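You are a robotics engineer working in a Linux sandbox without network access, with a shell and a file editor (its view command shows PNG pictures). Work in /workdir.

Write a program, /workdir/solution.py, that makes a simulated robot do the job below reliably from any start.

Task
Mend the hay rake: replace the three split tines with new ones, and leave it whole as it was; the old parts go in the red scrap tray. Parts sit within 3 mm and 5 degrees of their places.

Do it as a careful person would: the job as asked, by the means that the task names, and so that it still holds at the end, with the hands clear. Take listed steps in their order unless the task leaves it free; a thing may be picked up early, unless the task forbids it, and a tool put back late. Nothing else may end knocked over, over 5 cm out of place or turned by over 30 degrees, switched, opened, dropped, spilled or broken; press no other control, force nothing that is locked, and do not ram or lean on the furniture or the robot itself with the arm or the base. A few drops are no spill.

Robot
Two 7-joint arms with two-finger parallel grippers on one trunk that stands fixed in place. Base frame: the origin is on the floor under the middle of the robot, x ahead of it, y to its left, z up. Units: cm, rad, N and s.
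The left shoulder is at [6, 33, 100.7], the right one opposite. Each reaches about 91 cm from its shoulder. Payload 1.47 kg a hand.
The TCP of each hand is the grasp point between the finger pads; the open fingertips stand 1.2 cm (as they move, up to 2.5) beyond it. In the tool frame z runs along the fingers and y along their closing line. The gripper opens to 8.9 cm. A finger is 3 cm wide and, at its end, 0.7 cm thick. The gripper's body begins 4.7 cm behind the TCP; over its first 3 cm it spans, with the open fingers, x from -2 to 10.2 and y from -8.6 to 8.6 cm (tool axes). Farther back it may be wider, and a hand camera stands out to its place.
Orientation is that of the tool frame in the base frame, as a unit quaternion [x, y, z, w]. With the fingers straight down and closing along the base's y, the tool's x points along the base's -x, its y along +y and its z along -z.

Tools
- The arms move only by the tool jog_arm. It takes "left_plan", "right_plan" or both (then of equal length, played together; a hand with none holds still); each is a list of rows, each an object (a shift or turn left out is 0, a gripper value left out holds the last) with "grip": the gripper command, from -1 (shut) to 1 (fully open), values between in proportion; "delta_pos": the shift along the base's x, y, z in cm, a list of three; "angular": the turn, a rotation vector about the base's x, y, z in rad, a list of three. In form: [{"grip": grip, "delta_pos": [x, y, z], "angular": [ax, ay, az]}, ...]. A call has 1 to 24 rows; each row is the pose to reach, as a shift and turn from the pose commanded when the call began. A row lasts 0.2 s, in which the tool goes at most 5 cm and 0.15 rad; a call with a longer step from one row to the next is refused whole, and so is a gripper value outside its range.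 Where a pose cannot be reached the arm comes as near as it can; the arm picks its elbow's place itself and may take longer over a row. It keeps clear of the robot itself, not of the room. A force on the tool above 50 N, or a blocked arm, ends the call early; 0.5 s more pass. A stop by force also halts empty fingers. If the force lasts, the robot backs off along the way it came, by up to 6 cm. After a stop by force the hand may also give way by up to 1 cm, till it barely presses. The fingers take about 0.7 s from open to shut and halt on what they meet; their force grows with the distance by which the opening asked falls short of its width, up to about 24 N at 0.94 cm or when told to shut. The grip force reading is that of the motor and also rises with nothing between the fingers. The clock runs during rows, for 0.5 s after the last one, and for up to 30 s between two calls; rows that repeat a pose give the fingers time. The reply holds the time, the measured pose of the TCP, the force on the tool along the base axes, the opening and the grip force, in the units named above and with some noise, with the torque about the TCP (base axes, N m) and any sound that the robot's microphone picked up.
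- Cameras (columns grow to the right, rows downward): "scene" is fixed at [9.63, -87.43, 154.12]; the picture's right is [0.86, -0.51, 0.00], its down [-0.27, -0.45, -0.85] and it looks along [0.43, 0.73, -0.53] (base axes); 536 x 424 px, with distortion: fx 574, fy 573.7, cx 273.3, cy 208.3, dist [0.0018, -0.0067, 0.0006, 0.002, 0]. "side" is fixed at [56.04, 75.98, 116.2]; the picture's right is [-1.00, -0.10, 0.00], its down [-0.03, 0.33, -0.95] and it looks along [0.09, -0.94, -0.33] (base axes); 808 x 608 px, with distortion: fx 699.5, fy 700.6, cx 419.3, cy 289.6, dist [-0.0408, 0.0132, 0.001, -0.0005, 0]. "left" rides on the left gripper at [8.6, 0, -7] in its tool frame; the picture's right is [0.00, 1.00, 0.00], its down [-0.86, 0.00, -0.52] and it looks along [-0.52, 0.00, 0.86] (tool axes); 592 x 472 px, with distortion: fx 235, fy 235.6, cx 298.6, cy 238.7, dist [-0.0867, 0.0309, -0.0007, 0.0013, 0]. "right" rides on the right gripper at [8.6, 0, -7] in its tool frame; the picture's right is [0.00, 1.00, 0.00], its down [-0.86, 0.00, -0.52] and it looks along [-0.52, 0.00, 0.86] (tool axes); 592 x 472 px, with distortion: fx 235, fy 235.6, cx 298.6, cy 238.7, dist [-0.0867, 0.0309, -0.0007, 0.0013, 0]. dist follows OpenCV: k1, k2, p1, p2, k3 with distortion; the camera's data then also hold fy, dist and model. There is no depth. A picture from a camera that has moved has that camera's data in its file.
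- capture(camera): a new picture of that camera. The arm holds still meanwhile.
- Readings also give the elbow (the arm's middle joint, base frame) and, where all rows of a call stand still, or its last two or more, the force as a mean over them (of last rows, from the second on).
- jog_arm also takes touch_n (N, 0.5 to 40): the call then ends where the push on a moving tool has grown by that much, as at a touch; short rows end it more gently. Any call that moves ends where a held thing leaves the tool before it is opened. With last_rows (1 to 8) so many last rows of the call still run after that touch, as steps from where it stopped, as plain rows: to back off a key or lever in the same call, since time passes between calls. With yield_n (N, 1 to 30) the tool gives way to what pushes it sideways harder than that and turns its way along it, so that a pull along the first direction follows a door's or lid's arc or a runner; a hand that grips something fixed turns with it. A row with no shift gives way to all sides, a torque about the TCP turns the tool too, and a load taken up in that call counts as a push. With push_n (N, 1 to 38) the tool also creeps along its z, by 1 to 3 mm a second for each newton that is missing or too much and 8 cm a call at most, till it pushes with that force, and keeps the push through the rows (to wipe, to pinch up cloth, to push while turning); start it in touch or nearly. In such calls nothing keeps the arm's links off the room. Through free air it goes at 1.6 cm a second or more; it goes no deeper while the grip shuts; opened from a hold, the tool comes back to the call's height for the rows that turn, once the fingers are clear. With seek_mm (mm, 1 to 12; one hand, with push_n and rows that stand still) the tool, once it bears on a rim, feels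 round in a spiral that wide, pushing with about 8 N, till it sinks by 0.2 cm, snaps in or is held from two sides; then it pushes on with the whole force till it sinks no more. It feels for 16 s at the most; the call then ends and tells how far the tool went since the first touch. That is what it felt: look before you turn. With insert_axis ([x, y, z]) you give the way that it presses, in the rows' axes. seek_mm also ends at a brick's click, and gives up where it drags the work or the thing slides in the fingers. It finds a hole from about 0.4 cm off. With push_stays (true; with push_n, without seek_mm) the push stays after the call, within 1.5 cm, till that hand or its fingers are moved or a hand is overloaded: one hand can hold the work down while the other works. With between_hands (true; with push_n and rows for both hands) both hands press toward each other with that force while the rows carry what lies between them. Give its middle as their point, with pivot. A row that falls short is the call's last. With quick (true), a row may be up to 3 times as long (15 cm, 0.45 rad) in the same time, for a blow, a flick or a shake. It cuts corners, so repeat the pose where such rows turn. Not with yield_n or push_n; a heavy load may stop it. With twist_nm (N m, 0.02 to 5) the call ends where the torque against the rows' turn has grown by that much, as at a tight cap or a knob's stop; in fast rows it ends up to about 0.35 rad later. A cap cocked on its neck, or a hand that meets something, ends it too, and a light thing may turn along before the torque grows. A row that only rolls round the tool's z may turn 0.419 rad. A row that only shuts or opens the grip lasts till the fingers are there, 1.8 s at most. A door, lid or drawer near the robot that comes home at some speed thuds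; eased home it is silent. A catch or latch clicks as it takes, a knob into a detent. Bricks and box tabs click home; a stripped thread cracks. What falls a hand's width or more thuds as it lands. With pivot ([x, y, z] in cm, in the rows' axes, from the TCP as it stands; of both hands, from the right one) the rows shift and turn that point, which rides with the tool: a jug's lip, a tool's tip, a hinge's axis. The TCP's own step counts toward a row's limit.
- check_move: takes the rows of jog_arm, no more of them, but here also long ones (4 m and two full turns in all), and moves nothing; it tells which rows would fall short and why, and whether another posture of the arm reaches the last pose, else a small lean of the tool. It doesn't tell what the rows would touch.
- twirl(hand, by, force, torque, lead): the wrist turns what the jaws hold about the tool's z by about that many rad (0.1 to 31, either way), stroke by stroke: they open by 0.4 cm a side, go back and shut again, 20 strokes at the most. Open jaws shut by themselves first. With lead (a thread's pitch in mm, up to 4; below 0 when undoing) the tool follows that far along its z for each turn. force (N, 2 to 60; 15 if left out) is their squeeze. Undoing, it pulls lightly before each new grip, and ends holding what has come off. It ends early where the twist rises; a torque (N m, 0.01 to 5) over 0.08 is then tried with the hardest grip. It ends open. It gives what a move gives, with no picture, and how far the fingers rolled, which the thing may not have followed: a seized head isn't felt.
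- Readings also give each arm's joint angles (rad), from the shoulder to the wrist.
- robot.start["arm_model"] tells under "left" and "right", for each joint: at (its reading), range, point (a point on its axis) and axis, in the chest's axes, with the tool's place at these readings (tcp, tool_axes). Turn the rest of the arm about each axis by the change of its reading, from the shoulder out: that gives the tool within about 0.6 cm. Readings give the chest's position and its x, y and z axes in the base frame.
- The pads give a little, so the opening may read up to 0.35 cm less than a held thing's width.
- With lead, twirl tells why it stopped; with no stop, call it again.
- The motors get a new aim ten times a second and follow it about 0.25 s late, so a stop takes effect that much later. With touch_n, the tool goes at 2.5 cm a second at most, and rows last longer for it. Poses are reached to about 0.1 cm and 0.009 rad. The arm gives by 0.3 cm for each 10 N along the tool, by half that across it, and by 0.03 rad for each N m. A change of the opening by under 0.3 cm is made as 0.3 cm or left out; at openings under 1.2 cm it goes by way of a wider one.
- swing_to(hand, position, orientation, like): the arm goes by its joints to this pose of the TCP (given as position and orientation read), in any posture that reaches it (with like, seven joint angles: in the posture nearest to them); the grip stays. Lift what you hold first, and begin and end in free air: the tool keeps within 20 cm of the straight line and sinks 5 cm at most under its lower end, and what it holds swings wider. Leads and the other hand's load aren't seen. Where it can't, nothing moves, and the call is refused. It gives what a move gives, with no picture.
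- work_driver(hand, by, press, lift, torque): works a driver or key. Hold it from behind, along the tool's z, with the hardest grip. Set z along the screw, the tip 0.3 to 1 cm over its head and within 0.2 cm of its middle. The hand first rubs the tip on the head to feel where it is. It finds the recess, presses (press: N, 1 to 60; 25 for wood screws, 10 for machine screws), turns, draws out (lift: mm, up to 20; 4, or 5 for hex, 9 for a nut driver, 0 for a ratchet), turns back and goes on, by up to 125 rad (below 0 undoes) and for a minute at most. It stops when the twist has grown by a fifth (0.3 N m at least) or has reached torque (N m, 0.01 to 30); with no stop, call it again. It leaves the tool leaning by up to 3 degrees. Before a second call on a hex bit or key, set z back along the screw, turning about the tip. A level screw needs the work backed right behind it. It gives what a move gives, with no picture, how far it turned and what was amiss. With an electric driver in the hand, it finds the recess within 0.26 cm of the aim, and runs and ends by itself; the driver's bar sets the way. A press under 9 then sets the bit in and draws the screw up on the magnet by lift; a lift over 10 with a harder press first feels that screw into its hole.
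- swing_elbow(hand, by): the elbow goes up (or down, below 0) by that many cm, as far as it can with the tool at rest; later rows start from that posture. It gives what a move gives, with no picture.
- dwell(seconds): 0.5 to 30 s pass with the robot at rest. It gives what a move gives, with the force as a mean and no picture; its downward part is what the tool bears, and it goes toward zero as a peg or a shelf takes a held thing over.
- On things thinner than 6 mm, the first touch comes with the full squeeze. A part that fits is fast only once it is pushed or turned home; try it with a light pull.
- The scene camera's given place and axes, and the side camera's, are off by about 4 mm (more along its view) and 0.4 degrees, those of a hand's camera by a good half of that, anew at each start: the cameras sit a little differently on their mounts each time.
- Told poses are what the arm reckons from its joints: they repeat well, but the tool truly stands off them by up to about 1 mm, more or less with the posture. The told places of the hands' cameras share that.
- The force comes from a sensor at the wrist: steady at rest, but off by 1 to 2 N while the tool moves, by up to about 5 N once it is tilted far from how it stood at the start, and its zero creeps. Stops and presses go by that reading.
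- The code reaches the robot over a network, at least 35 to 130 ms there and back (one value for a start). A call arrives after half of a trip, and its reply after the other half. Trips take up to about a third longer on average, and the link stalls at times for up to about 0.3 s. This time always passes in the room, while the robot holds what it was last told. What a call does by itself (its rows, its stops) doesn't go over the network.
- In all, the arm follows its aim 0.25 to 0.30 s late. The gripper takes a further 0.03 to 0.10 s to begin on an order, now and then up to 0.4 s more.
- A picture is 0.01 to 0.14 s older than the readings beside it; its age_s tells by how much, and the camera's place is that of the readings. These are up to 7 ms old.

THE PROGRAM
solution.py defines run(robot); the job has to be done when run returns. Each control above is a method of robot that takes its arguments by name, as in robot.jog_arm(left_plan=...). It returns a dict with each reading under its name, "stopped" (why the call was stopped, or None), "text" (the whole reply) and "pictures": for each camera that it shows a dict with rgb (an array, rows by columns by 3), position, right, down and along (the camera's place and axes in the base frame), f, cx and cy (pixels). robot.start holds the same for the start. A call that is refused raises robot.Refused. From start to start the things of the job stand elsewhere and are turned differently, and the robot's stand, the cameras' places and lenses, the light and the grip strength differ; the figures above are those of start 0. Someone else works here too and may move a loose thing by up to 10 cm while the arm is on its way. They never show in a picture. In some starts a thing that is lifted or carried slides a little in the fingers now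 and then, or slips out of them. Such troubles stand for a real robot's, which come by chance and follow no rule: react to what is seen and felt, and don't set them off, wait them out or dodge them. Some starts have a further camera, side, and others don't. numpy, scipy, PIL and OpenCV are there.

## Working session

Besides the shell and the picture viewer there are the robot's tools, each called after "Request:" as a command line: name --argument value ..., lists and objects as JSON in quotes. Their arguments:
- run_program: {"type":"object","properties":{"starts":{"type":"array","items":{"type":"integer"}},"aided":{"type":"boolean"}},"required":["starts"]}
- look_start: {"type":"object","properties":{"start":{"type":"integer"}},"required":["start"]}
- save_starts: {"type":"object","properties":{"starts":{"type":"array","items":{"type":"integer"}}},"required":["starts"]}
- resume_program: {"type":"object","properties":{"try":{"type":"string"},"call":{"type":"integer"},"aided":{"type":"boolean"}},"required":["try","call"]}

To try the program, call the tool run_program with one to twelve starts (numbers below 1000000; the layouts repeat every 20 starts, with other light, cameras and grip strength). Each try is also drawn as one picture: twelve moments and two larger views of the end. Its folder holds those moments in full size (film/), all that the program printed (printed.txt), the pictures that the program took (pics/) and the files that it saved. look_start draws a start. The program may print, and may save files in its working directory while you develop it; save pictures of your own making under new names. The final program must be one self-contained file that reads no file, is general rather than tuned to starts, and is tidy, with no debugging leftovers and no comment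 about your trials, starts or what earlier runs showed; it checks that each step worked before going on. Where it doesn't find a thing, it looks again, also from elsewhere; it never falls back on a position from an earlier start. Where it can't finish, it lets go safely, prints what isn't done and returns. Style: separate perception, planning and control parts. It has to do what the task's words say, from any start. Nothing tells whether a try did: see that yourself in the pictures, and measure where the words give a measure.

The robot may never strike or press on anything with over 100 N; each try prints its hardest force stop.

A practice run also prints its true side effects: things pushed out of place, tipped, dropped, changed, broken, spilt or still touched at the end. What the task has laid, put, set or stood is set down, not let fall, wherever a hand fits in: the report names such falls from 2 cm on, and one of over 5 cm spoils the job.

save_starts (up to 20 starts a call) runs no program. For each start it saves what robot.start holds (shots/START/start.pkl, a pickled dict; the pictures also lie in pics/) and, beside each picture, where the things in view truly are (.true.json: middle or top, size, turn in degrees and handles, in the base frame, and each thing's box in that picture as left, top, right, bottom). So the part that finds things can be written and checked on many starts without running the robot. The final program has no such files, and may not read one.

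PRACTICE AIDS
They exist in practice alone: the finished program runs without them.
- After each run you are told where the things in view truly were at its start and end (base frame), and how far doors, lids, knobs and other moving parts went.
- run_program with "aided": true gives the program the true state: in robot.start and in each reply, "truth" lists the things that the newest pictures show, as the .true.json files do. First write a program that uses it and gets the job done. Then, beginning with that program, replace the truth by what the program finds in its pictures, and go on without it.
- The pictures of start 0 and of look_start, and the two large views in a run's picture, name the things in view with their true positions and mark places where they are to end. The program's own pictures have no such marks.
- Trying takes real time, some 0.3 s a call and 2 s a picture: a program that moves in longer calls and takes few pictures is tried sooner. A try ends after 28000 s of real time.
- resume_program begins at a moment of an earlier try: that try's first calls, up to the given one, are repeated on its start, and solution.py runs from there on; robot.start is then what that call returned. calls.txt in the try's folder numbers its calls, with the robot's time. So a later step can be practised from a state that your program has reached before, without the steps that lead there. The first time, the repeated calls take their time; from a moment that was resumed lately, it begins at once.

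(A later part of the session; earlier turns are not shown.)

```bash
cd /workdir/dev && cat p2_plan.py p3_ctrl.py
```

```text
# ------------------------------------------------------------------------------------ planning

TRAVEL_Z = 99.0          # at this height a hand and the tine in it pass over the rake
GRIP_OPENING, RELEASE_OPENING = 3.4, 2.2
ANY_ROLL = (-1.8, 1.8)   # wrist rolls from which every posture is found
PULL_TILT = 45 * DEG     # pulled at this slant, a tine can be laid down flat at the opposite one
UPRIGHT_SLANTS = (45 * DEG, 52 * DEG)                       # grips that can stand a lying tine up
OTHER_SLANTS = tuple(np.array([90, -90, 65, -65, 120, -120, -45]) * DEG)


def tool_axes(azimuth, tilt):
    """Fingers pointing down, swung by `tilt` toward `azimuth`; the camera is behind them."""
    return turn(azimuth * UP) @ turn([0, -tilt, 0]) @ np.diag([-1.0, 1.0, -1.0])


class Kinematics:
    """One arm's joints, from the robot's own description of them."""

    def __init__(self, start, hand):
        model, chest = start["arm_model"][hand], np.array(start["chest position"])
        self.hand = hand
        self.zero, self.limits = np.array(model["at"]), np.array(model["range"])
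        self.points, self.axes = np.array(model["point"]) + chest, unit(model["axis"])
        self.tool = Pose(np.array(model["tcp"]) + chest,
                         Rotation.from_matrix(np.array(model["tool_axes"]).T).as_matrix())
        self.shoulder = self.points[0]

    def forward(self, angles):
        """The tool's pose, and each joint's place and axis, at these joint angles."""
        turns = turn(self.axes * (angles - self.zero)[:, None])
        rotation, shift, points, axes = np.eye(3), np.zeros(3), [], []
        for point, axis, own in zip(self.points, self.axes, turns):
            points.append(rotation @ point + shift)
            axes.append(rotation @ axis)
            shift = shift + rotation @ (point - own @ point)
            rotation = rotation @ own
        pose = Pose(rotation @ self.tool.point + shift, rotation @ self.tool.axes)
        return pose, np.array(points), np.array(axes)

    def solve(self, pose, roll):
        """Joint angles for a pose, elbow up, starting from this roll of the wrist; or None."""
        swing = bearing(pose.point - self.shoulder) * self.axes[0][2]
        angles = np.array([swing, 0.5, 0.0, 1.8, 0.0, 1.0, roll])
        for step in range(50):
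            now, points, axes = self.forward(angles)
            error = np.r_[pose.point - now.point, 30 * turn_between(now.axes, pose.axes)]
            if step > 8 and np.linalg.norm(error) < 0.1:
                return angles
            jacobian = np.vstack([np.cross(axes, now.point - points).T, 30 * axes.T])
            wish = np.zeros(7)
            wish[2] = -0.3 * angles[2] * (step < 12)
            change = wish + jacobian.T @ np.linalg.solve(jacobian @ jacobian.T + np.eye(6),
                                                         error - jacobian @ wish)
            change *= min(1.0, 0.4 / (np.abs(change).max() + 1e-9))
            angles = np.clip(angles + change, self.limits[:, 0] + 0.1, self.limits[:, 1] - 0.1)
        return None

    def posture(self, pose, rolls=(-1.8,)):
        """The easiest posture for a pose, as (strain, joint angles); no angles if out of reach."""
        best = (math.inf, None)
        for roll in rolls:
            angles = self.solve(pose, roll)
            if angles is None:
                continue
            _, points, _ = self.forward(angles)
            upper, fore = unit(points[3] - points[1]), unit(points[5] - points[3])
            bend = math.acos(np.clip(upper @ fore, -1, 1))
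            room = np.minimum(angles - self.limits[:, 0], self.limits[:, 1] - angles).min()
            strain = (6 * max(0, 0.9 - bend) + 6 * max(0, 0.45 - room)
                      + 4 * max(0, 0.5 - angles[5]) + 0.5 * abs(angles[2])
                      + 3 * (angles[6] * roll < -2))
            if bend > 0.35 and strain < best[0]:
                best = (strain, angles)
        return best

    def strain(self, pose, rolls=(-1.8,)):
        """How hard it is to come down from the height of travel to a pose."""
        low = self.posture(pose, rolls)[0]
        return low if low == math.inf else max(low, self.posture(pose.raised_to(TRAVEL_Z), rolls)[0])


def clearance(poses, opening, obstacles):
    """The least gap between the hand, at any of these poses, and the obstacles."""
    boxes, least = hand_boxes(opening), math.inf
    for pose in poses:
        local = ((obstacles[:, :3] - pose.point) @ pose.axes)[:, None]
        outside = np.maximum(np.maximum(boxes[:, 0] - local, local - boxes[:, 1]), 0)
        least = min(least, (np.linalg.norm(outside, axis=2).min(1) - obstacles[:, 3]).min())
        rise = boxes[:-6] * pose.axes[2]
        least = min(least, pose.point[2] + rise.min(1).sum(1).min() - BENCH_Z)
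    return least


def crowding(gap, wanted=1.2):
    """What a narrow gap costs; one that is too narrow rules the pose out."""
    return math.inf if gap < 0.15 else 3 * max(0.0, wanted - gap)


def cheapest(options, what):
    """The thing of the cheapest (cost, thing) pair."""
    cost, thing = min(options, key=lambda pair: pair[0], default=(math.inf, None))
    note("plan", what, cost)
    if cost == math.inf:
        raise Trouble(f"there is no way to {what}")
    return thing


def slant_of(held):
    """The tilt of the tool at which a held tine stands upright."""
    return math.atan2(-held.axis[0], -held.axis[2])


def pull_pose(seat, azimuth):
    """The slanted grip round the straight part of a tine that stands in the rake."""
    return Pose(at_height(seat.foot, BEAM_TOP + 4.3) - 1.1 * heading(azimuth),
                tool_axes(azimuth, PULL_TILT))


def plan_pull(arm, rake, index, obstacles):
    """Azimuths from which this arm can pull a tine, as (cost, azimuth)."""
    options = []
    for offset in np.arange(-36, 37, 12) * DEG:
        azimuth = bearing(rake.across) + offset
        pose = pull_pose(rake.seat(index), azimuth)
        cost = crowding(clearance([pose, pose.backed(2), pose.shifted(3 * UP)], GRIP_OPENING, obstacles))
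        if cost < math.inf:
            cost += abs(offset) + arm.strain(pose)
        options.append((cost, azimuth))
    return options


def flat_pose(held, middle, azimuth):
    """The pose with a held tine level over a point of a floor, and the fingertips on that floor."""
    tilt = slant_of(held) - math.copysign(math.pi / 2, slant_of(held))
    axes = tool_axes(azimuth, tilt)
    drop = max(finger_reach(1.4) * math.cos(tilt) + 1.5 * abs(math.sin(tilt)),
               TINE_RADIUS - (axes @ held.middle)[2])
    return Pose(at_height(middle - axes @ held.middle, middle[2] + drop), axes)


def plan_lay(arm, tray, held, scrap, obstacles):
    """Poses that lay a held tine flat in the tray, beside the scrap in it, as (cost, pose)."""
    options = []
    for side, skew in itertools.product((0, math.pi), np.array([0, -20, 20, -40, 40]) * DEG):
        strain = arm.strain(flat_pose(held, tray.point(0, 0, TRAY_FLOOR), tray.angle + side + skew))
        for along, across in itertools.product((0, -2.4, 2.4), (-2.9, -1.5, 0, 1.5, 2.9)):
            pose = flat_pose(held, tray.point(along, across, TRAY_FLOOR), tray.angle + side + skew)
            line = tray.local(pose.to_base(held).at(np.linspace(0, TINE_LENGTH, 12)))
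            if strain == math.inf or (np.abs(line) > np.subtract(TRAY_INNER, 1.1)).any():
                continue
            gap = clearance([pose.shifted(rise * UP) for rise in (0, 3, 7)], RELEASE_OPENING, obstacles)
            nearest = np.linalg.norm(line[:, None] - scrap, axis=2).min(initial=math.inf)
            options.append((strain + crowding(gap, 0.4) + 2 * abs(skew) + 0.1 * abs(along)
                            - 0.15 * abs(across) + 4 * max(0.0, 2.2 - nearest), pose))
    return options


def pick_pose(tine, azimuth, tilt):
    """The grip from above round the straight part of a standing spare tine."""
    axes = tool_axes(azimuth, tilt)
    return Pose(tine.at(6.6) - axes[:, 2] * (1.0 - 0.9 * math.sin(tilt)), axes)


def upright_pose(held, foot, azimuth):
    """The pose that stands a held tine upright with its foot at that point."""
    axes = tool_axes(azimuth, slant_of(held))
    return Pose(foot - axes @ held.foot, axes)


def plan_insert(arm, seat, held, obstacles):
    """Azimuths from which this arm can set a held tine into its seat, as (cost, azimuth)."""
    options = []
    outward = bearing(seat.foot - arm.shoulder)
    for offset in np.arange(-10, 111, 10) * DEG:
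        azimuth = outward + OUTWARD[arm.hand] * offset
        pose = upright_pose(held, seat.foot, azimuth)
        cost = crowding(clearance([pose, pose.shifted(2 * UP)], RELEASE_OPENING + 0.6, obstacles))
        if cost < math.inf:
            cost += 0.5 * abs(offset - 40 * DEG) + arm.strain(pose)
        options.append((cost, azimuth))
    return options


def plan_pick(arm, tine, seat, around_tine, around_seat):
    """Grips for a standing spare that also suit its seat, as (cost, (azimuth, tilt))."""
    options = []
    outward = bearing(tine.foot - arm.shoulder)
    for tilt in np.array([0, 12, 24, 36]) * DEG:
        held = pick_pose(tine, 0, tilt).to_tool(tine)
        later = min(cost for cost, _ in plan_insert(arm, seat, held, around_seat))
        for offset in np.arange(20, 111, 10) * DEG:
            azimuth = outward + OUTWARD[arm.hand] * offset
            pose = pick_pose(tine, azimuth, tilt)
            cost = later + crowding(clearance([pose, pose.shifted(2 * UP), pose.shifted(5 * UP)],
                                              GRIP_OPENING, around_tine))
            if cost < math.inf:
                cost += (3 * tilt + 0.5 * abs(offset - 40 * DEG)
                         + arm.strain(pose))
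            options.append((cost, (azimuth, tilt)))
        if min(cost for cost, _ in options) < 1.0:
            break
    return options


def plan_press(arm, seat):
    """Poses with the shut fingertips on a seated tine's tip, as (cost, pose).

    A loaded arm gives away from its shoulder, so the fingers' broad side is laid that way.
    """
    options = []
    for offset in np.array([28, 45]) * DEG:
        azimuth = bearing(seat.foot - arm.shoulder) + OUTWARD[arm.hand] * offset
        pose = Pose(seat.at(TINE_LENGTH + finger_reach(0)), tool_axes(azimuth, 0))
        options.append((2 * offset + max(arm.posture(pose)[0], arm.posture(pose.shifted(6 * UP))[0]), pose))
    return options


def gather_pose(tine, floor, slant, lean, height, opening):
    """A grip round a loose tine, and how far the fingertips then reach past its axis.

    `slant` is the angle from the tine to the fingers, `lean` the hand's roll round the tine.
    """
    under = turn(lean * tine.axis) @ unit(tine.axis * tine.axis[2] - UP)
    ahead = math.copysign(1, slant) * under
    axes = np.array([ahead, np.cross(tine.axis, ahead), tine.axis]).T @ tool_axes(0, slant)
    corner = np.array([1.5 * np.clip(4 * under @ axes[:, 0], -1, 1), 0, finger_reach(1.4)])
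    point = tine.at(height) - axes @ corner
    lowest = point[2] + corner[2] * axes[2, 2] - np.abs(axes[2, :2]) @ (1.5, opening / 2 + 0.7)
    depth = min(1.4, (lowest - floor - 0.12) / -under[2])
    return Pose(point + depth * under, axes), depth


def plan_gather(arm, tine, floor, slants, obstacles):
    """Grips for a loose tine at these slants, as (cost, (slant, lean, height, opening))."""
    options = []
    for slant, lean in itertools.product(slants, np.array([0, -11, 11, -25, 25]) * DEG):
        strain = None
        for height, opening in itertools.product((3.2, 4.8, 5.8, 6.8), (3.0, 2.2)):
            pose, depth = gather_pose(tine, floor, slant, lean, height, opening)
            if depth < 0.2 or (slant in UPRIGHT_SLANTS and height < 5):
                continue
            cost = crowding(clearance([pose.shifted(rise * UP) for rise in (0, 2, 5, 9)], opening, obstacles), 0.8)
            if cost < math.inf:
                strain = arm.strain(pose, ANY_ROLL) if strain is None else strain
                options.append((cost + strain + 2 * abs(lean) + 4 * max(0, 0.55 - depth) + 0.2 * abs(height - 5.8)
                                + 0.5 * (3 - opening) + abs(math.cos(slant)), (slant, lean, height, opening)))
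    return options


def plan_turn_over(arm, rake, held, obstacles):
    """Poses that lay a held tine on the open bench, where it can be gripped anew to stand it up."""
    options = []
    for along, across, angle in itertools.product((0, -7, 7, -21, 21), (10, -12), np.arange(0, 360, 30) * DEG):
        pose = flat_pose(held, rake.point(along, across, BENCH_Z), rake.angle + angle)
        tine = pose.to_base(held)
        tine = Tine(at_height(tine.foot, BENCH_Z + TINE_RADIUS), tine.axis)
        again, _ = gather_pose(tine, BENCH_Z, UPRIGHT_SLANTS[0], 0, 5.8, 3.0)
        room = np.linalg.norm(tine_balls(tine)[:, None, :3] - obstacles[:, :3], axis=2).min()
        gap = min(room - 2, clearance([pose, again], GRIP_OPENING + 2, obstacles))
        if gap > 0.5:
            options.append((crowding(gap, 2) + 0.02 * abs(along) + arm.strain(pose, ANY_ROLL)
                            + arm.strain(again, ANY_ROLL), pose))
    return options


def survey_pose(hand, y, azimuth):
    """A pose high over the bench's near edge, looking across it; y and azimuth count outward."""
    side = OUTWARD[hand]
    return Pose(np.array([41.0, side * y, 107.0]), tool_axes(side * azimuth, 28 * DEG))


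def rest_pose(hand):
    side = OUTWARD[hand]
    return Pose(np.array([38.0, side * 44.0, 108.0]), tool_axes(side * 55 * DEG, 0))


def plan_looks(arm, target):
    """Three poses, a little apart, whose camera looks steeply down on a point of the bench."""
    azimuth = bearing(target - arm.shoulder) + OUTWARD[arm.hand] * 30 * DEG
    options = []
    for tilt in np.array([0, 15, 30]) * DEG:
        axes, poses = tool_axes(azimuth, tilt), []
        sight = axes @ [-math.sin(19 * DEG), 0, math.cos(19 * DEG)]
        camera = axes @ CAMERA_MOUNT
        point = target - camera - sight * (TRAVEL_Z + camera[2] - target[2]) / -sight[2]
        for ahead, aside in ((-2, -8), (4, 0), (-2, 8)):
            poses.append(Pose(point + ahead * heading(azimuth) + aside * axes[:, 1], axes))
        options.append((3 * tilt + max(arm.posture(pose)[0] for pose in poses), poses))
    return options


# ------------------------------------------------------------------------------------- control

MAX_ROWS, ROW_TURN = 24, 0.12


class Station:
    """The robot's calls, with its newest readings and what it has heard."""

    def __init__(self, robot):
        self.robot, self.readings, self.sounds = robot, robot.start, []

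    def call(self, name, **arguments):
        reply = getattr(self.robot, name)(**arguments)
        if "left_position" in reply:
            self.readings = reply
        self.sounds += [line for line in reply["text"].splitlines() if line.startswith("heard")]
        return reply

    def heard(self, word):
        return any(word in sound for sound in self.sounds)


class Arm(Kinematics):
    """One arm and its gripper."""

    def __init__(self, station, hand):
        super().__init__(station.robot.start, hand)
        self.station, self.mount_error = station, np.zeros(3)

    def reading(self, name):
        return self.station.readings[f"{self.hand}_{name}"]

    @property
    def pose(self):
        return Pose(np.array(self.reading("position")),
                    Rotation.from_quat(self.reading("orientation")).as_matrix())

    @property
    def opening(self):
        return self.reading("grip_width")

    @property
    def holds(self):
        return 0.5 < self.opening < 1.7 and self.reading("grasp_force") > 8

    def view(self):
        picture = self.station.call("capture", camera=self.hand)["pictures"][self.hand]
        return View(picture, self.pose, self.opening, self.mount_error)

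    def jog(self, rows, **options):
        """Plays rows; returns why they were stopped, if they were."""
        return self.station.call("jog_arm", **{f"{self.hand}_plan": rows}, **options)["stopped"]

    def force(self):
        """The steady force on the tool."""
        self.jog([{"delta_pos": [0, 0, 0]}] * 3)
        return np.array(self.reading("contact_force"))

    def set_opening(self, opening):
        grip = float(np.clip(2 * opening / FULL_OPENING - 1, -1, 1))
        self.jog([{"grip": grip}] * 3)

    def shift(self, shift, step=2.0, **options):
        count = min(MAX_ROWS, max(1, math.ceil(np.linalg.norm(shift) / step)))
        rows = [{"delta_pos": (np.asarray(shift) * (row + 1) / count).tolist()} for row in range(count)]
        return self.jog(rows, **options)

    def row_to(self, pose):
        now = self.pose
        return {"delta_pos": (pose.point - now.point).tolist(),
                "angular": turn_between(now.axes, pose.axes).tolist()}

    def is_at(self, pose, within=0.6):
        now = self.pose
        return (np.linalg.norm(pose.point - now.point) < within
                and np.linalg.norm(turn_between(now.axes, pose.axes)) < 0.06)

    def can_follow(self, poses):
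        rows = [self.row_to(pose) for pose in poses]
        try:
            return "short" not in self.station.call("check_move", **{f"{self.hand}_plan": rows})["text"]
        except self.station.robot.Refused:
            return False

    def follow(self, poses, step=3.0, **options):
        """Goes in straight lines through poses; returns why it was stopped, if it was."""
        path = [self.pose]
        for pose in poses:
            start = path[-1]
            shift, rotation = pose.point - start.point, turn_between(start.axes, pose.axes)
            count = max(1, math.ceil(max(np.linalg.norm(shift) / step, np.linalg.norm(rotation) / ROW_TURN)))
            path += [Pose(start.point + shift * part, turn(rotation * part) @ start.axes)
                     for part in np.arange(1, count + 1) / count]
        for first in range(1, len(path), MAX_ROWS):
            if not self.is_at(path[first - 1], 1.0):
                return "the arm fell short"
            stopped = self.jog([self.row_to(pose) for pose in path[first:first + MAX_ROWS]], **options)
            if stopped:
                return stopped
        return None

    def go(self, *poses, step=3.0, **options):
        """Goes through poses, and makes sure that it has come to the last one."""
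        stopped = self.follow(poses, step, **options)
        if stopped or not self.is_at(poses[-1]):
            raise Trouble(f"the {self.hand} hand did not get there ({stopped or 'it fell short'})")

    def settle(self, pose):
        """Takes out what small error is left at a pose."""
        for _ in range(3):
            if np.linalg.norm(pose.point - self.pose.point) < 0.07:
                break
            self.go(pose)

    def swing(self, pose, angles):
        """Goes by the joints into a given posture; False if the robot will not."""
        try:
            self.station.call("swing_to", hand=self.hand, position=pose.point.tolist(),
                              orientation=Rotation.from_matrix(pose.axes).as_quat().tolist(),
                              like=angles.tolist())
        except self.station.robot.Refused:
            return False
        return self.is_at(pose)

    def travel(self, pose, then=(), height=TRAVEL_Z):
        """Goes up, over everything and down to a pose, in a posture that can go on to `then`."""
        lifted, above = self.pose.raised_to(height), pose.raised_to(height)
        hub = self.hub(above)
        angles = self.posture(hub, ANY_ROLL)[1]
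        if angles is None or abs(angles[6] - self.reading("joint angles")[6]) < 2.9:
            for way in ([], [hub], [self.hub(lifted), hub]):
                if self.can_follow([lifted, *way, above, pose, *then]):
                    return self.go(lifted, *way, above, pose)
        self.go(lifted)
        self.follow([self.hub(lifted)])
        if angles is None or not self.swing(hub, angles) or not self.can_follow([above, pose, *then]):
            raise Trouble(f"the {self.hand} arm finds no way there")
        return self.go(above, pose)

    def park(self):
        """Goes out of the other arm's way, and back into the usual posture."""
        pose = rest_pose(self.hand)
        if not self.is_at(pose):
            self.travel(pose)
        angles = self.posture(pose)[1]
        if np.abs(angles - self.reading("joint angles")).max() > 0.5:
            self.swing(pose, angles)

    def ease(self, rest, directions):
        """Gives way to what pushes the tool along these directions; False if nothing does."""
        push = np.transpose(directions) @ (directions @ (self.force() - rest))
        size = np.linalg.norm(push)
        if size > 2:
            self.shift(push / size * np.clip(0.015 * size, 0.08, 0.3))
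        return size > 2

    def hub(self, pose):
        """The same bearing as a pose, but high up and at an easy distance from the shoulder."""
        offset = at_height(pose.point - self.shoulder, 0)
        distance = np.clip(np.linalg.norm(offset), 40.0, 50.0)
        return Pose(at_height(self.shoulder + distance * unit(offset), TRAVEL_Z + 9), pose.axes)
```

```bash
cd /workdir/dev && cat p4_job.py dbg.py
```

```text
# ------------------------------------------------------------------------------------- the job

SURVEYS = (((26, 22), (11, 0)), ((38, 45), (0, -15)))      # pairs of (y, azimuth in degrees)
TRIES = 4                                                  # how often one step may go wrong
# Where the foot is tried next if it meets the beam: (ahead, aside) from where the hole was seen.
PECKS = ((0, 0), (0.35, 0), (-0.35, 0), (0, 0.3), (0, -0.3), (0.7, 0), (-0.7, 0), (1.05, 0), (-1.05, 0))


class Job:
    """What is known of the bench, and the steps that mend the rake."""

    def __init__(self, robot):
        self.station = Station(robot)
        self.arms = {hand: Arm(self.station, hand) for hand in HANDS}
        self.arm = self.arms["left"]            # the arm at work; the other one is parked
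        self.held = self.taken_at = None        # the tine in its fingers, and where it was gripped
        self.rake = self.tray = self.leaflet = None
        self.seats, self.holes = [], {}         # what is in each hole; holes as seen from near by
        self.spares, self.block = [], []        # new tines in the block; the block's holes
        self.scrap, self.scrapped = np.zeros((0, 2)), 0
        self.loose, self.lost = [], []          # fallen tines: found ones; (split, where it fell)
        self.failures, self.checked = Counter(), False

    # -- keeping track

    def holes_with(self, *states):
        return [index for index, state in enumerate(self.seats) if state in states]

    def rake_shape(self, but=None):
        return rake_balls(self.rake, set(self.holes_with("sound", "split", "set")) - {but})

    def obstacles(self, seat=None, tine=None):
        """All that is on the bench, as balls; but for the tine in that seat, and that tine."""
        parts = [self.rake_shape(seat), block_balls(self.block), tray_balls(self.tray)]
        parts += [tine_balls(other) for other in self.spares + self.loose if other is not tine]
        return np.vstack(parts + ([leaflet_balls(self.leaflet)] if self.leaflet else []))

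    def in_tray(self, points):
        return (np.abs(self.tray.local(points)) < TRAY_OUTER).all()

    def use(self, hand):
        for other in HANDS:
            if other != hand:
                self.arms[other].park()
        self.arm = self.arms[hand]
        return self.arm

    def choose(self, plan, usual, what):
        """Plans a step for the usual hand, and for the other one if that is hard; takes the better."""
        options = [(cost, (usual, way)) for cost, way in plan(self.arms[usual])]
        if all(cost > 3 for cost, _ in options):
            other, = set(HANDS) - {usual}
            options += [(cost + 2, (other, way)) for cost, way in plan(self.arms[other])]
        hand, way = cheapest(options, what)
        return self.use(hand), way

    # -- looking

    def view(self):
        """A new picture, without the tine in the hand."""
        view = self.arm.view()
        return view.without(tine_balls(view.pose.to_base(self.held))) if self.held else view

    def past_rake(self, views):
        return [view.without(self.rake_shape()) for view in views]

    def look_across(self, stations):
        views = []
        for hand in sorted(HANDS, key=lambda hand: hand != self.arm.hand):
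            arm = self.use(hand)
            arm.set_opening(FULL_OPENING)
            for y, azimuth in stations:
                arm.travel(survey_pose(hand, y, azimuth * DEG))
                if not arm.mount_error.any():
                    arm.mount_error = find_mount_error([arm.view()])
                views.append(arm.view())
        return views

    def look_down(self, target):
        if not self.held:
            self.arm.go(self.arm.pose.raised_to(TRAVEL_Z))
            self.arm.set_opening(FULL_OPENING)
        views = []
        for pose in cheapest(plan_looks(self.arm, at_height(target, BENCH_Z)), "look there"):
            self.arm.travel(pose)
            views.append(self.view())
        return views

    def survey(self):
        """Finds the rake, its split tines, the tray, the spares and the leaflet."""
        views = []
        for stations in SURVEYS:
            views += self.look_across(stations)
            self.rake = find_rake(views)
            if self.rake:
                self.seats = [seat_state(views, self.rake, index) for index in range(RAKE_TINES)]
                rest = self.past_rake(views)
                self.tray, self.leaflet = find_tray(rest), find_leaflet(rest)
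                self.note_spares(find_spares(rest))
                if self.tray and self.spares and len(self.holes_with("sound")) == RAKE_TINES - SPLIT_TINES:
                    return
        if not (self.rake and self.tray):
            raise Trouble("the rake or the red tray is not to be seen")

    def note_spares(self, spares):
        """Keeps the block's empty holes in mind for as long as the block has not been moved."""
        if any(all(np.linalg.norm(spare.foot - hole) > 1.5 for hole in self.block) for spare in spares):
            self.block = [spare.foot for spare in spares]
        self.spares = spares

    def check_tray(self, view):
        """Whether the tray is where it was; finds it again if it is not."""
        before, self.tray = self.tray, fit_tray(self.past_rake([view]), self.tray) or self.look_for_tray()
        corners = [rim_points(tray, TRAY_OUTER, 0) for tray in (before, self.tray)]
        return np.abs(corners[0] - corners[1]).max() < 0.7

    def look_for_tray(self):
        tray = find_tray(self.past_rake(self.look_down(self.tray.middle)))
        if tray is None:
            raise Trouble("the red tray is no longer to be seen")
        return tray.moved((0, 0, math.pi * round((self.tray.angle - tray.angle) / math.pi)))

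    def check_held(self):
        """Looks how the tine sits in the fingers; returns the picture without it."""
        if not self.arm.holds:
            raise Trouble("the tine is no longer in the hand")
        view = self.arm.view()
        self.held = find_held(view, self.held) or self.held
        return view.without(tine_balls(view.pose.to_base(self.held)))

    # -- the steps

    def grip(self, tine):
        self.arm.set_opening(0)
        if not self.arm.holds:
            raise Trouble("the fingers did not close on the tine")
        self.taken_at = self.arm.pose
        self.held = self.taken_at.to_tool(tine).centred()

    def pull(self, index):
        """Draws a split tine out of the beam."""
        arm, azimuth = self.choose(lambda arm: plan_pull(arm, self.rake, index, self.obstacles(index)),
                                   "right", "reach a split tine")
        pose = pull_pose(self.rake.seat(index), azimuth)
        arm.set_opening(GRIP_OPENING)
        arm.travel(pose.backed(7).shifted(7 * UP), then=[pose.backed(5), pose])
        views = [arm.view()]
        arm.go(pose.backed(5))
        views.append(arm.view())
        near, _ = fit_rake(views, self.rake, [other for other in self.holes_with("sound", "split")
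                                              if abs(other - index) <= 1])
        self.seats[index] = seat_state(views, near, index)
        if self.seats[index] != "split":
            raise Trouble("from near by, that is no split tine")
        pose = pull_pose(near.seat(index), azimuth)
        arm.go(pose.backed(4), pose, step=1, touch_n=8)
        arm.settle(pose)
        rest = arm.force()
        self.grip(Tine(near.seat(index).foot, UP, split=True))
        arm.ease(rest, pose.axes.T[1:2])
        twist = 4 * DEG * self.failures["pull", index]
        self.station.sounds.clear()
        arm.jog([{"delta_pos": [0, 0, 0.11 * row], "angular": [0, 0, twist * math.sin(row * math.pi / 6)]}
                 for row in range(1, 13)], pivot=at_height(near.seat(index).foot - pose.point, 0).tolist())
        if not self.station.heard("pop") and rest[2] - arm.force()[2] > 5:
            self.held = None
            raise Trouble("the split tine sits too tight")
        self.seats[index] = "nothing"
        arm.go(arm.pose.shifted(3.2 * UP), step=0.5)
        if find_hole([self.view()], near.seat(index).foot) is None and not self.station.heard("pop"):
            self.seats[index], self.held = "split", None
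            raise Trouble("the split tine stayed in its hole")

    def set_down(self, pose):
        """Lowers the hand till it touches, about at that pose, and lets the tine go there."""
        arm = self.arm
        arm.follow([pose.shifted(-0.8 * UP)], step=0.2, touch_n=3)
        if arm.holds and arm.pose.point[2] - pose.point[2] > 0.8:
            raise Trouble("the hand met something before it was down")
        arm.set_opening(RELEASE_OPENING)
        tine, self.held = arm.pose.to_base(self.held), None
        return tine

    def discard(self):
        """Lays the split tine in the hand flat in the tray."""
        arm = self.arm
        for _ in range(TRIES):
            plan = lambda: cheapest(plan_lay(arm, self.tray, self.held, self.scrap, self.obstacles()), "reach the tray")
            pose = plan()
            arm.travel(pose.shifted(15 * UP), then=[pose])
            if not self.check_tray(self.check_held()):
                continue
            pose = plan()
            arm.travel(pose.shifted(15 * UP), then=[pose], height=pose.point[2] + 17)
            arm.go(pose.shifted(3 * UP), step=1, touch_n=6)
            if self.check_tray(self.view()):
                break
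        else:
            raise Trouble("the tray does not stay put")
        self.lost.append(self.set_down(pose))
        arm.go(arm.pose.raised_to(TRAVEL_Z))
        arm.set_opening(FULL_OPENING)
        before = len(self.scrap)
        self.scrap = tray_contents(self.past_rake([arm.view()]), self.tray)
        note("scrap", before, len(self.scrap))
        if len(self.scrap) - before > 0.4 * TINE_CELLS:
            self.lost.pop()
            self.scrapped += 1

    def take_spare(self, index):
        """Lifts a new tine out of the block, in a grip that suits the hole of that number."""
        def plan(arm):
            return [(cost, (spare, *grip)) for spare in self.spares
                    for cost, grip in plan_pick(arm, spare, self.rake.seat(index), self.obstacles(tine=spare),
                                                self.obstacles(tine=spare))]

        for stations in SURVEYS:
            if not self.spares:
                self.note_spares(find_spares(self.past_rake(self.look_across(stations))))
        arm, (spare, azimuth, tilt) = self.choose(plan, "left", "get a new tine")
        arm.set_opening(GRIP_OPENING)
        arm.travel(pick_pose(spare, azimuth, tilt).shifted(14 * UP), then=[pick_pose(spare, azimuth, tilt)])
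        for rise in (8, 0):
            self.note_spares(find_spares(self.past_rake([arm.view()])))
            same = [other for other in self.spares if np.linalg.norm(other.foot - spare.foot) < 1.5]
            if not same:
                raise Trouble("the new tine is not where it was")
            spare = same[0]
            pose = pick_pose(spare, azimuth, tilt)
            if clearance([pose], GRIP_OPENING, self.obstacles(tine=spare)) < 0:
                raise Trouble("there is less room round the new tine than it seemed")
            arm.go(Pose(at_height(pose.point, arm.pose.point[2] - 1), pose.axes), pose.shifted(rise * UP),
                   step=1, touch_n=6)
        arm.settle(pose)
        self.grip(spare)
        self.spares = [other for other in self.spares if other is not spare]
        arm.go(arm.pose.shifted(4 * UP), step=0.5)
        self.check_held()

    def insert(self, index):
        """Sets the new tine in the hand into an empty hole, and lets it go there."""
        arm, seat = self.arm, self.rake.seat(index)
        azimuth = cheapest(plan_insert(arm, seat, self.held, self.obstacles()), "reach the hole")
        pose = upright_pose(self.held, seat.foot, azimuth)
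        arm.travel(pose.shifted(9 * UP), then=[pose])
        views = [self.check_held()]
        arm.go(upright_pose(self.held, seat.at(5.5), azimuth))
        hole = find_hole(views + [self.view()], seat.foot)
        if hole is None:
            raise Trouble("the empty hole is not to be seen")
        self.holes[index] = at_height(hole, RAKE_FOOT)
        home = upright_pose(self.held, self.holes[index], azimuth)
        rest = arm.force()
        self.station.sounds.clear()
        for ahead, aside in PECKS:
            over = home.shifted(ahead * heading(azimuth) + aside * home.axes[:, 1] + (TENON_LENGTH + 0.9) * UP)
            arm.go(over, step=1, touch_n=6)
            arm.settle(over)
            if self.sink(home, rest):
                break
            arm.go(arm.pose.raised_to(over.point[2]), step=0.5)
        else:
            raise Trouble("the new tine does not go into the hole")
        arm.set_opening(RELEASE_OPENING + 0.6)
        self.seats[index], self.held = "sound" if self.station.heard("snap") else "set", None
        arm.go(arm.pose.shifted(9 * UP))

    def sink(self, home, rest):
        """Lowers a held tine, giving way to the hole's wall; True once most of the tenon is in."""
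        arm = self.arm
        for _ in range(6):
            arm.shift((home.point[2] - 0.6 - arm.pose.point[2]) * UP, 0.2, touch_n=5)
            proud = arm.pose.point[2] - home.point[2]
            note("proud", proud)
            if not arm.holds:
                raise Trouble("the tine is no longer in the hand")
            if proud < 0.5 or arm.reading("contact_force")[2] - rest[2] > 12 or not arm.ease(rest, np.eye(3)[:2]):
                break
        return proud < TENON_LENGTH / 2

    def press(self, index):
        """Presses a tine that stands in its hole with the shut fingertips till it snaps home."""
        seat = Tine(self.holes.get(index, self.rake.seat(index).foot), UP)
        arm, pose = self.choose(lambda arm: plan_press(arm, seat), self.arm.hand, "press the tine")
        arm.travel(pose.shifted(6 * UP), then=[pose], height=pose.point[2] + 6)
        tine, support = fit_tine([arm.view()], seat, np.diag([0.05, 0.05, 0.5]), 0.01 * np.eye(3)[:2], TENON_LENGTH)
        note("standing", support, tine.foot - seat.foot, tine.axis)
        if support < 0.5:
            self.seats[index] = "nothing"
            self.lost.append(seat)
            raise Trouble("the new tine does not stand in its hole")
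        pose = Pose(at_height(tine.at(TINE_LENGTH), pose.point[2]), pose.axes)
        arm.set_opening(0)
        arm.settle(pose.shifted(2.5 * UP))
        rest = arm.force()
        self.station.sounds.clear()
        arm.shift(-3 * UP, 0.15, touch_n=4)
        for _ in range(25):
            push, proud = arm.reading("contact_force")[2] - rest[2], arm.pose.point[2] - pose.point[2]
            if self.station.heard("snap") or push > 38 or proud < -0.6:
                break
            arm.jog([{"delta_pos": [0, 0, -0.2]}] * 3)
        note("pressed", push, proud, self.station.sounds)
        arm.go(pose.shifted(6 * UP))
        if not (self.station.heard("snap") or (push > 38 and proud < 0.25)):
            raise Trouble("the new tine did not go home")
        self.seats[index] = "sound"

    # -- fallen tines

    def search(self):
        """Looks for a tine that has left the hand: near where it fell first, then farther off."""
        lost, tries = self.lost[0], self.failures["search",]
        if tries % 2:
            views = self.look_across(SURVEYS[tries // 2])
        else:
            self.choose(lambda arm: plan_looks(arm, at_height(lost.middle, BENCH_Z)), self.arm.hand, "look there")
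            views = self.look_down(lost.middle)
        if not self.found_in(views, lost):
            raise Trouble("a fallen tine is not to be seen")
        self.lost.pop(0)

    def found_in(self, views, lost):
        """Notes where pictures show a fallen tine: in a hole, in the block, loose or in the tray."""
        for index in self.holes_with("nothing"):
            state = seat_state(views, self.rake, index)
            if state == ("split" if lost.split else "sound") and segment_gap(lost, self.rake.seat(index)) < 12:
                self.seats[index] = "split" if lost.split else "set"
                return True
        views = self.past_rake(views)
        self.tray = fit_tray(views, self.tray) or self.tray
        if not lost.split:
            spares = find_spares(views)
            if len(spares) + len(self.loose) >= len(self.holes_with("nothing")):
                self.note_spares(spares)
                return True
            for spare in spares:
                views = [view.without(tine_balls(spare)) for view in views]
        for tine in find_loose(views, lost.split, lost.middle, 30):
            if not (tine.split and self.in_tray(tine.at([0.5, TINE_LENGTH - 0.5]))):
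                self.loose.append(tine)
                return True
        scrap = tray_contents(views, self.tray)
        note("scrap", len(self.scrap), len(scrap))
        if lost.split and len(scrap) > (0.8 * self.scrapped + 0.5) * TINE_CELLS:
            self.scrap, self.scrapped = scrap, self.scrapped + 1
            return True
        return False

    def gather(self):
        """Picks a fallen tine up; a new one, if it can be, so that it can be stood upright."""
        tine = self.loose[0]
        floor = TRAY_FLOOR if self.in_tray(tine.middle) else BENCH_Z
        obstacles = self.obstacles(tine=tine)

        def plan(arm):
            direct = [] if tine.split else plan_gather(arm, tine, floor, UPRIGHT_SLANTS, obstacles)
            return direct + [(cost + (0 if tine.split else 5), grip)
                             for cost, grip in plan_gather(arm, tine, floor, OTHER_SLANTS, obstacles)]

        self.loose, self.lost = self.loose[1:], [tine] + self.lost
        arm, grip = self.choose(plan, "right" if tine.split else self.arm.hand, "grip the fallen tine")
        note("grip", arm.hand, grip)
        pose, _ = gather_pose(tine, floor, *grip)
        arm.set_opening(FULL_OPENING)
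        arm.travel(pose.raised_to(TRAVEL_Z), then=[pose])
        views = [arm.view()]
        arm.set_opening(grip[-1])
        arm.go(pose.shifted(7 * UP), step=1.5, touch_n=6)
        views = self.past_rake(views + [arm.view()])
        seen, support = fit_loose(views, tine)
        note("close", support, seen.middle - tine.middle, seen.axis @ tine.axis, foot_first(views, seen))
        if tine.split and seen.axis @ tine.axis < 0:
            seen = seen.reversed()
        if support < 0.5:
            raise Trouble("the fallen tine is not where it seemed")
        if seen.axis @ tine.axis < 0:
            self.loose, self.lost = [seen] + self.loose, self.lost[1:]
            raise Trouble("the fallen tine lies the other way round")
        pose, depth = gather_pose(seen, floor, *grip)
        arm.go(pose.shifted(6 * UP), pose.shifted(2 * UP), step=1, touch_n=5)
        arm.settle(pose.shifted(2 * UP))
        if arm.follow([pose.shifted(-0.5 * UP * (depth < 1))], step=0.12, touch_n=2.5):
            arm.shift(0.15 * UP)
        note("gather height", arm.pose.point - pose.point)
        self.grip(seen)
        self.lost.pop(0)
        arm.go(arm.pose.shifted(3 * UP), step=0.5)
        arm.go(arm.pose.raised_to(TRAVEL_Z))
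        self.check_held()

    def turn_over(self):
        """Lays down a new tine that cannot be stood up in its grip, to take it again."""
        pose = cheapest(plan_turn_over(self.arm, self.rake, self.held, self.obstacles()), "lay the tine down")
        self.arm.travel(pose.shifted(14 * UP), then=[pose])
        self.arm.go(pose.shifted(2 * UP), step=1, touch_n=6)
        self.lost.append(self.set_down(pose))

    # -- the order of things

    def check(self):
        """Looks the finished work over, and notes what is amiss."""
        views = self.look_across(SURVEYS[0])
        self.seats = [seat_state(views, self.rake, index) for index in range(RAKE_TINES)]
        self.checked = True

    def next_step(self):
        """The step that is due, as (name, arguments...); None if nothing more can be done."""
        empty = self.holes_with("nothing")[::-1]
        if self.held and self.held.split:
            due = [("discard",)]
        elif self.held and -15 * DEG < slant_of(self.held) < 58 * DEG:
            due = [("insert", index) for index in empty]
        elif self.held:
            due = [("turn_over",)]
        else:
            due = [("press", index) for index in self.holes_with("set")]
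            due += [("gather",)] * len(self.loose) + [("search",)] * len(self.lost)
            due += [("pull", index) for index in self.holes_with("split")]
            due += [("take_spare", index) for index in empty] + [("check",)] * (not self.checked)
        return next((step for step in due if self.failures[step] < TRIES), None)

    def come_free(self):
        """After a step has gone wrong: notes a tine that has fallen, and lifts the hand clear."""
        arm = self.arm
        if self.held and not arm.holds:
            self.lost.insert(0, arm.pose.to_base(self.held))
            self.held = None
        if not self.held:
            arm.set_opening(max(arm.opening, RELEASE_OPENING))
        arm.follow([arm.pose.raised_to(TRAVEL_Z)], step=1.5)

    def mend(self):
        self.survey()
        for _ in range(60):
            step = self.next_step()
            note("STEP", step)
            if step is None:
                break
            try:
                getattr(self, step[0])(*step[1:])
                self.failures[step] = 0
            except Trouble as trouble:
                print(f"{step[0]}: {trouble}")
                note("TROUBLE", trouble)
                self.failures[step] += 1
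                self.come_free()

    def leave(self):
        """Puts a tine that is still in the hand back where it was taken, and parks both arms."""
        if self.held:
            self.arm.travel(self.taken_at.shifted(4 * UP), then=[self.taken_at])
            self.arm.follow([self.taken_at], step=0.2, touch_n=4)
            self.arm.set_opening(RELEASE_OPENING)
        for arm in self.arms.values():
            arm.park()

    def undone(self):
        left = [f"hole {index + 1} holds {'a loose tine' if state == 'set' else state}"
                for index, state in enumerate(self.seats) if state != "sound"]
        if self.scrapped < SPLIT_TINES:
            left.append(f"only {self.scrapped} of the split tines are in the tray")
        return left


def run(robot):
    job = Job(robot)
    for part in (job.mend, job.leave):
        try:
            part()
        except (Trouble, robot.Refused) as trouble:
            print(f"Stopped: {trouble}")
    print("Not done: " + "; ".join(job.undone()) if job.undone() else "The rake is mended.")


# ---- development hooks
import json, time
np.set_printoptions(precision=2, suppress=True, linewidth=200)
LOG = open('log.txt', 'w')
def note(*a): print(*[round(float(x), 2) if isinstance(x, (float, np.floating)) else x for x in a], file=LOG, flush=True)
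_call = Station.call
def call(st, name, **k):
    r = _call(st, name, **k); st.k = getattr(st, 'k', 0) + 1
    h = 'left' if ('left_plan' in k or k.get('hand') == 'left') else 'right'
    if name == 'check_move':
        if 'short' in r['text']: note('   check', r['text'][:200].replace('\n', ' '))
    elif name != 'capture':
        note(f"   #{st.k} {name[:3]} {h[0]} t={r['clock']} p={r[h+'_position']} F={r[h+'_contact_force']} w={r[h+'_grip_width']} g={r[h+'_grasp_force']} q={np.round(r[h+'_joint angles'],1).tolist()} {r['stopped'] or ''} {[l for l in r['text'].splitlines() if l.startswith('heard')] or ''}")
    else:
        st.n = getattr(st, 'n', 0) + 1; h = k['camera']; T = r.get('truth', [])
        extra = ''
        c = [t for t in T if t['name'].endswith(' tine')]
        if c and 0.5 < st.readings[h+'_grip_width'] < 1.7:
            P = np.array(st.readings[h+'_position']); R = Rotation.from_quat(st.readings[h+'_orientation']).as_matrix()
            t = min(c, key=lambda t: np.linalg.norm(t['centre'] - P)); extra = f"INHAND {(t['centre']-P)@R} tilt {t['tilt']}"
        note(f'   #{st.k} cap', h, st.n, extra)
        json.dump(dict(camera=h, truth=T, readings={a: b for a, b in st.readings.items() if a.startswith(('left_', 'right_', 'clock'))}), open(f'cap{st.n:03d}.json', 'w'))
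    return r
Station.call = call
```

```bash
cd /workdir && ls runs data; ls data/008_start0 | head -5; grep -v '#[0-9]* \(jog\|cap\)' runs/008_start0/log.txt | cut -c1-220 | head -90
```

```text
data:
006_start1
007_start20
007_start22
007_start27
007_start32
007_start35
007_start38
008_start0
008_start1
008_start22

runs:
002_start4
003_start4
004_start4
005_start0
005_start1
005_start14
005_start19
005_start3
005_start8
006_start1
007_start20
007_start22
007_start27
007_start32
007_start35
007_start38
008_start0
008_start1
008_start22
cap001.json
cap002.json
cap003.json
cap004.json
cap005.json
   #3 swi r t=5.2 p=[38.04, -44.0, 107.98] F=[0.0, 0.3, 0.0] w=8.88 g=0.1 q=[-0.3, -0.5, 0.0, 2.2, 0.0, 1.4, -2.5]  
   #14 swi l t=16.5 p=[38.04, 44.03, 107.99] F=[-0.2, 0.2, 0.2] w=8.88 g=0.0 q=[-0.3, -0.5, 0.0, 2.2, 0.0, 1.4, -2.5]  
rake 0.81 0.96 Rake(middle=array([61.22, -2.59,  0.  ]), angle=np.float64(1.496661690999314))
seat 0 0.97 -0.27 [-0.02  0.08  0.29]
seat 1 0.96 -0.25 [0.03 0.04 0.17]
seat 2 0.94 1.6 [0.07 0.02 0.01]
seat 3 0.89 1.46 [ 0.06 -0.05 -0.07]
seat 4 0.98 -0.3 [-0.05 -0.01  0.16]
seat 5 0.98 -0.36 [-0.04 -0.01  0.13]
seat 6 0.96 -0.33 [-0.02 -0.02  0.05]
seat 7 0.92 1.15 [ 0.11 -0.02  0.03]
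seat 8 0.97 -0.39 [-0.02 -0.07  0.04]
tray 0.66 [-0.22  0.46  0.16]
leaflet 0.84 Oblong(middle=array([89.6 ,  2.39,  0.  ]), angle=np.float64(1.4427845515726716))
spare? 0.86 0.98 [80.89 11.81 74.8 ]
spare? 0.84 0.98 [79.01 21.58 74.8 ]
spare? 0.84 0.98 [79.89 16.67 74.8 ]
spare? 0.48 0.51 [ 33.59 -33.19  74.8 ]
spare? 0.43 0.45 [ 61.03 -18.76  74.8 ]
STEP ('pull', 2)
plan reach a split tine 2.58
seat 2 0.96 1.88 [ 0.16 -0.02 -0.05]
hole 0.9 0.86 [-0.02 -0.05  2.2 ]
STEP ('discard',)
plan reach the tray 1.24
held 0.86 (array([ 0.08,  0.03, -0.  ]), np.float64(0.517342781942913))
tray 0.77 [-0.17 -0.02 -0.  ]
plan reach the tray 1.16
tray 0.91 [-0.14 -0.17 -0.01]
scrap 0 27
STEP ('pull', 3)
plan reach a split tine 0.89
seat 3 0.95 1.79 [ 0.09 -0.03 -0.01]
hole 0.9 0.86 [-0.02  0.04  2.2 ]
STEP ('discard',)
plan reach the tray 1.27
held 0.8 (array([ 0.03,  0.03, -0.03]), np.float64(0.34749621551976106))
tray 0.78 [0.11 0.11 0.  ]
plan reach the tray 1.35
tray 0.87 [-0.03 -0.14 -0.01]
scrap 27 58
STEP ('pull', 7)
plan reach a split tine 1.52
seat 7 0.94 1.55 [ 0.14 -0.03 -0.01]
hole 0.9 0.86 [ 0.04 -0.06  2.2 ]
STEP ('discard',)
plan reach the tray 5.6
held 0.85 (array([ 0.08,  0.01, -0.01]), np.float64(0.5198668023983222))
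tray 0.83 [0.09 0.23 0.01]
plan reach the tray 5.7
tray 0.9 [-0.15 -0.13 -0.  ]
TROUBLE the hand met something before it was down
STEP ('discard',)
plan reach the tray 5.6
held 0.85 (array([ 0.04,  0.01, -0.05]), np.float64(0.5186667807145287))
tray 0.79 [0.18 0.14 0.  ]
plan reach the tray 5.72
tray 0.9 [-0.19 -0.15 -0.  ]
TROUBLE the hand met something before it was down
STEP ('discard',)
plan reach the tray 5.62
held 0.85 (array([-0.04, -0.06, -0.12]), np.float64(0.5585705266363024))
tray 0.82 [0.08 0.11 0.  ]
plan reach the tray 5.75
tray 0.9 [-0.08 -0.1  -0.  ]
TROUBLE the hand met something before it was down
STEP ('discard',)
plan reach the tray 5.7
held 0.85 (array([ 0.08,  0.04, -0.02]), np.float64(0.6407149650144085))
tray 0.79 [0.17 0.14 0.  ]
plan reach the tray 5.79
tray 0.9 [-0.16 -0.13 -0.  ]
TROUBLE the hand met something before it was down
STEP None
   #139 swi r t=226.5 p=[37.99, -43.99, 107.97] F=[0.2, 0.2, 0.2] w=2.23 g=0.1 q=[-0.3, -0.5, 0.0, 2.2, -0.0, 1.4, -2.5]  
```

```bash
cd /workdir/dev && cat lib.py data.py t_plan.py keep.sh; ls ../shots | head -30; cat ../shots/0/*scene*.true.json 2>/dev/null | head -c 1500; ls ../shots/0 ../shots/0/pics
```

```text
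import pickle,time,sys
from data import *
exec(''.join(open('/workdir/dev/'+f).read() for f in ('p0_head.py','p1_see.py','p2_plan.py')))
def pose_of(r,h): return Pose(np.array(r[h+'_position']),Rotation.from_quat(r[h+'_orientation']).as_matrix())
def mk(m,err=None):
    h=m['camera']; p=picture(m); v=View(p,pose_of(m['readings'],h),m['readings'][h+'_grip_width'],np.zeros(3) if err is None else err[h]); v.rgb=p['rgb']; return v
def startview(s,h):
    st=pickle.load(open(f'/workdir/shots/{s}/start.pkl','rb')); v=View(st['pictures'][h],pose_of(st,h),st[h+'_grip_width']); v.rgb=st['pictures'][h]['rgb']; return v
def true_rake(T):
    rk=np.array(sorted({tuple(t['centre']) for t in T if 'tine' in t['name'] and t['centre'][2]>82},key=lambda c:c[1]))
    d=np.polyfit(np.arange(9),rk,1)[0]
    return Rake(at_height(rk.mean(0),0),bearing(d))
def draw(v,pts,k=3,crop=None,mask=False):
    im=v.rgb[:,:,::-1].copy()
    if mask: im[~v.free]=im[~v.free]//2+np.uint8([100,0,0])
    im=cv2.resize(im,None,fx=k,fy=k,interpolation=cv2.INTER_CUBIC)
    for P,col in zip(pts,((0,0,255),(0,255,0),(255,0,0),(255,0,255),(0,255,255),(255,255,0))*9):
        for r,c in v.pixels(np.reshape(P,(-1,3))).T: cv2.circle(im,(int((c+.5)*k),int((r+.5)*k)),1,col,-1)
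    if crop is not None:
        r,c=(v.pixels(np.array(crop[0]))*k).astype(int); w,h=crop[1:]
        im=cv2.warpAffine(im,np.float32([[1,0,w//2-c],[0,1,h//2-r]]),(w,h))
    return im
def sheet(ims,cols,name='m'):
    ims=list(ims)
    while len(ims)%cols: ims.append(np.zeros_like(ims[0]))
    cv2.imwrite(f'/workdir/view/{name}.png',np.vstack([np.hstack(ims[i:i+cols]) for i in range(0,len(ims),cols)]))
np.set_printoptions(precision=2,suppress=True,linewidth=200)
NOTES=[]; VERB=[False]
def note(*a):
    NOTES.append(a)
    if VERB[0]: print('   ',*[round(float(x), 2) if isinstance(x, (float, np.floating)) else x for x in a])
import glob,json,cv2,numpy as np,os
def caps(run):
    d=f'/workdir/data/{run}'
    pics=sorted(f for f in glob.glob(d+'/pics/*.png') if not os.path.basename(f).startswith('000'))
    out=[]
    for k,f in enumerate(pics):
        j=f'{d}/cap{k+1:03d}.json'
        m=json.load(open(j)) if os.path.exists(j) else {}
        m['file']=f; m['camera']=f.split('_')[-1][:-4]; out.append(m)
    return out
def picture(m):
    c=json.load(open(m['file'].replace('.png','.json'))); c['rgb']=cv2.imread(m['file'])[:,:,::-1].copy(); return c
RUNS=[f'007_start{s}' for s in (20,22,27,32,35,38)]
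import time
exec(open('p0_head.py').read()+open('p2_plan.py').read())
from kin0 import truth
for s in range(20):
    d,rk,sp,tray=truth(s); t0=time.time()
    L,R=Kinematics(d,'left'),Kinematics(d,'right')
    rake=Rake(at_height(rk.mean(0),0),bearing(rk[-1]-rk[0])); tray=Oblong(at_height(tray['top'],0),tray['yaw']*DEG)
    o=[]
    for i in (2,3,7):
        c,az=min(plan_pull(R,rake,i,rake_balls(rake,set(range(9))-{i}))); o.append(f'{c:.1f}@{az/DEG:.0f}')
    held=held_in(pull_pose(rake.seat(i),az),rake.seat(i))
    c,p=min(plan_lay(R,tray,held,[],np.vstack([rake_balls(rake,range(9)),tray_balls(tray)])),key=lambda x:x[0]); o.append(f'lay {c:.1f}@{bearing(p.axes[:,2])/DEG:.0f} |')
    S=[Tine(at_height(c,BLOCK_FOOT),UP) for c in sp]
    for k in range(3):
        ar=rake_balls(rake,set(range(9))-{2}); c,(az,t)=min(plan_pick(L,S[k],rake.seat(2),np.vstack([ar]+[tine_balls(x) for x in S if x is not S[k]]),ar)); o.append(f'{c:.1f}@{az/DEG:.0f}/{t/DEG:.0f}')
    o.append('press '+' '.join(f'{plan_press(L,rake.seat(i))[0]:.1f}' for i in (2,3,7)))
    if s==0: print([(np.round(a.posture(p)[0],1),np.round(a.posture(p)[1],1)) for a,p in ((L,survey_pose('left',22,20*DEG)),(R,survey_pose('right',16,5*DEG)),(L,rest_pose('left')),(R,survey_pose('right',28,25*DEG)),(L,survey_pose('left',10,0)))])
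    print(s,' '.join(o),f'{time.time()-t0:.1f}s')
#!/bin/bash
for d in /workdir/runs/$1_*; do n=$(basename $d); mkdir -p /workdir/data/$n; cp -r $d/pics $d/cap*.json $d/log.txt /workdir/data/$n/ 2>/dev/null; done
0
1
10
11
12
13
14
15
16
17
18
19
2
3
4
5
6
7
8
9
../shots/0:
pics
start.pkl

../shots/0/pics:
000_left.json
000_left.png
000_left.true.json
000_right.json
000_right.png
000_right.true.json
000_scene.json
000_scene.png
000_scene.true.json
000_side.json
000_side.png
000_side.true.json
```

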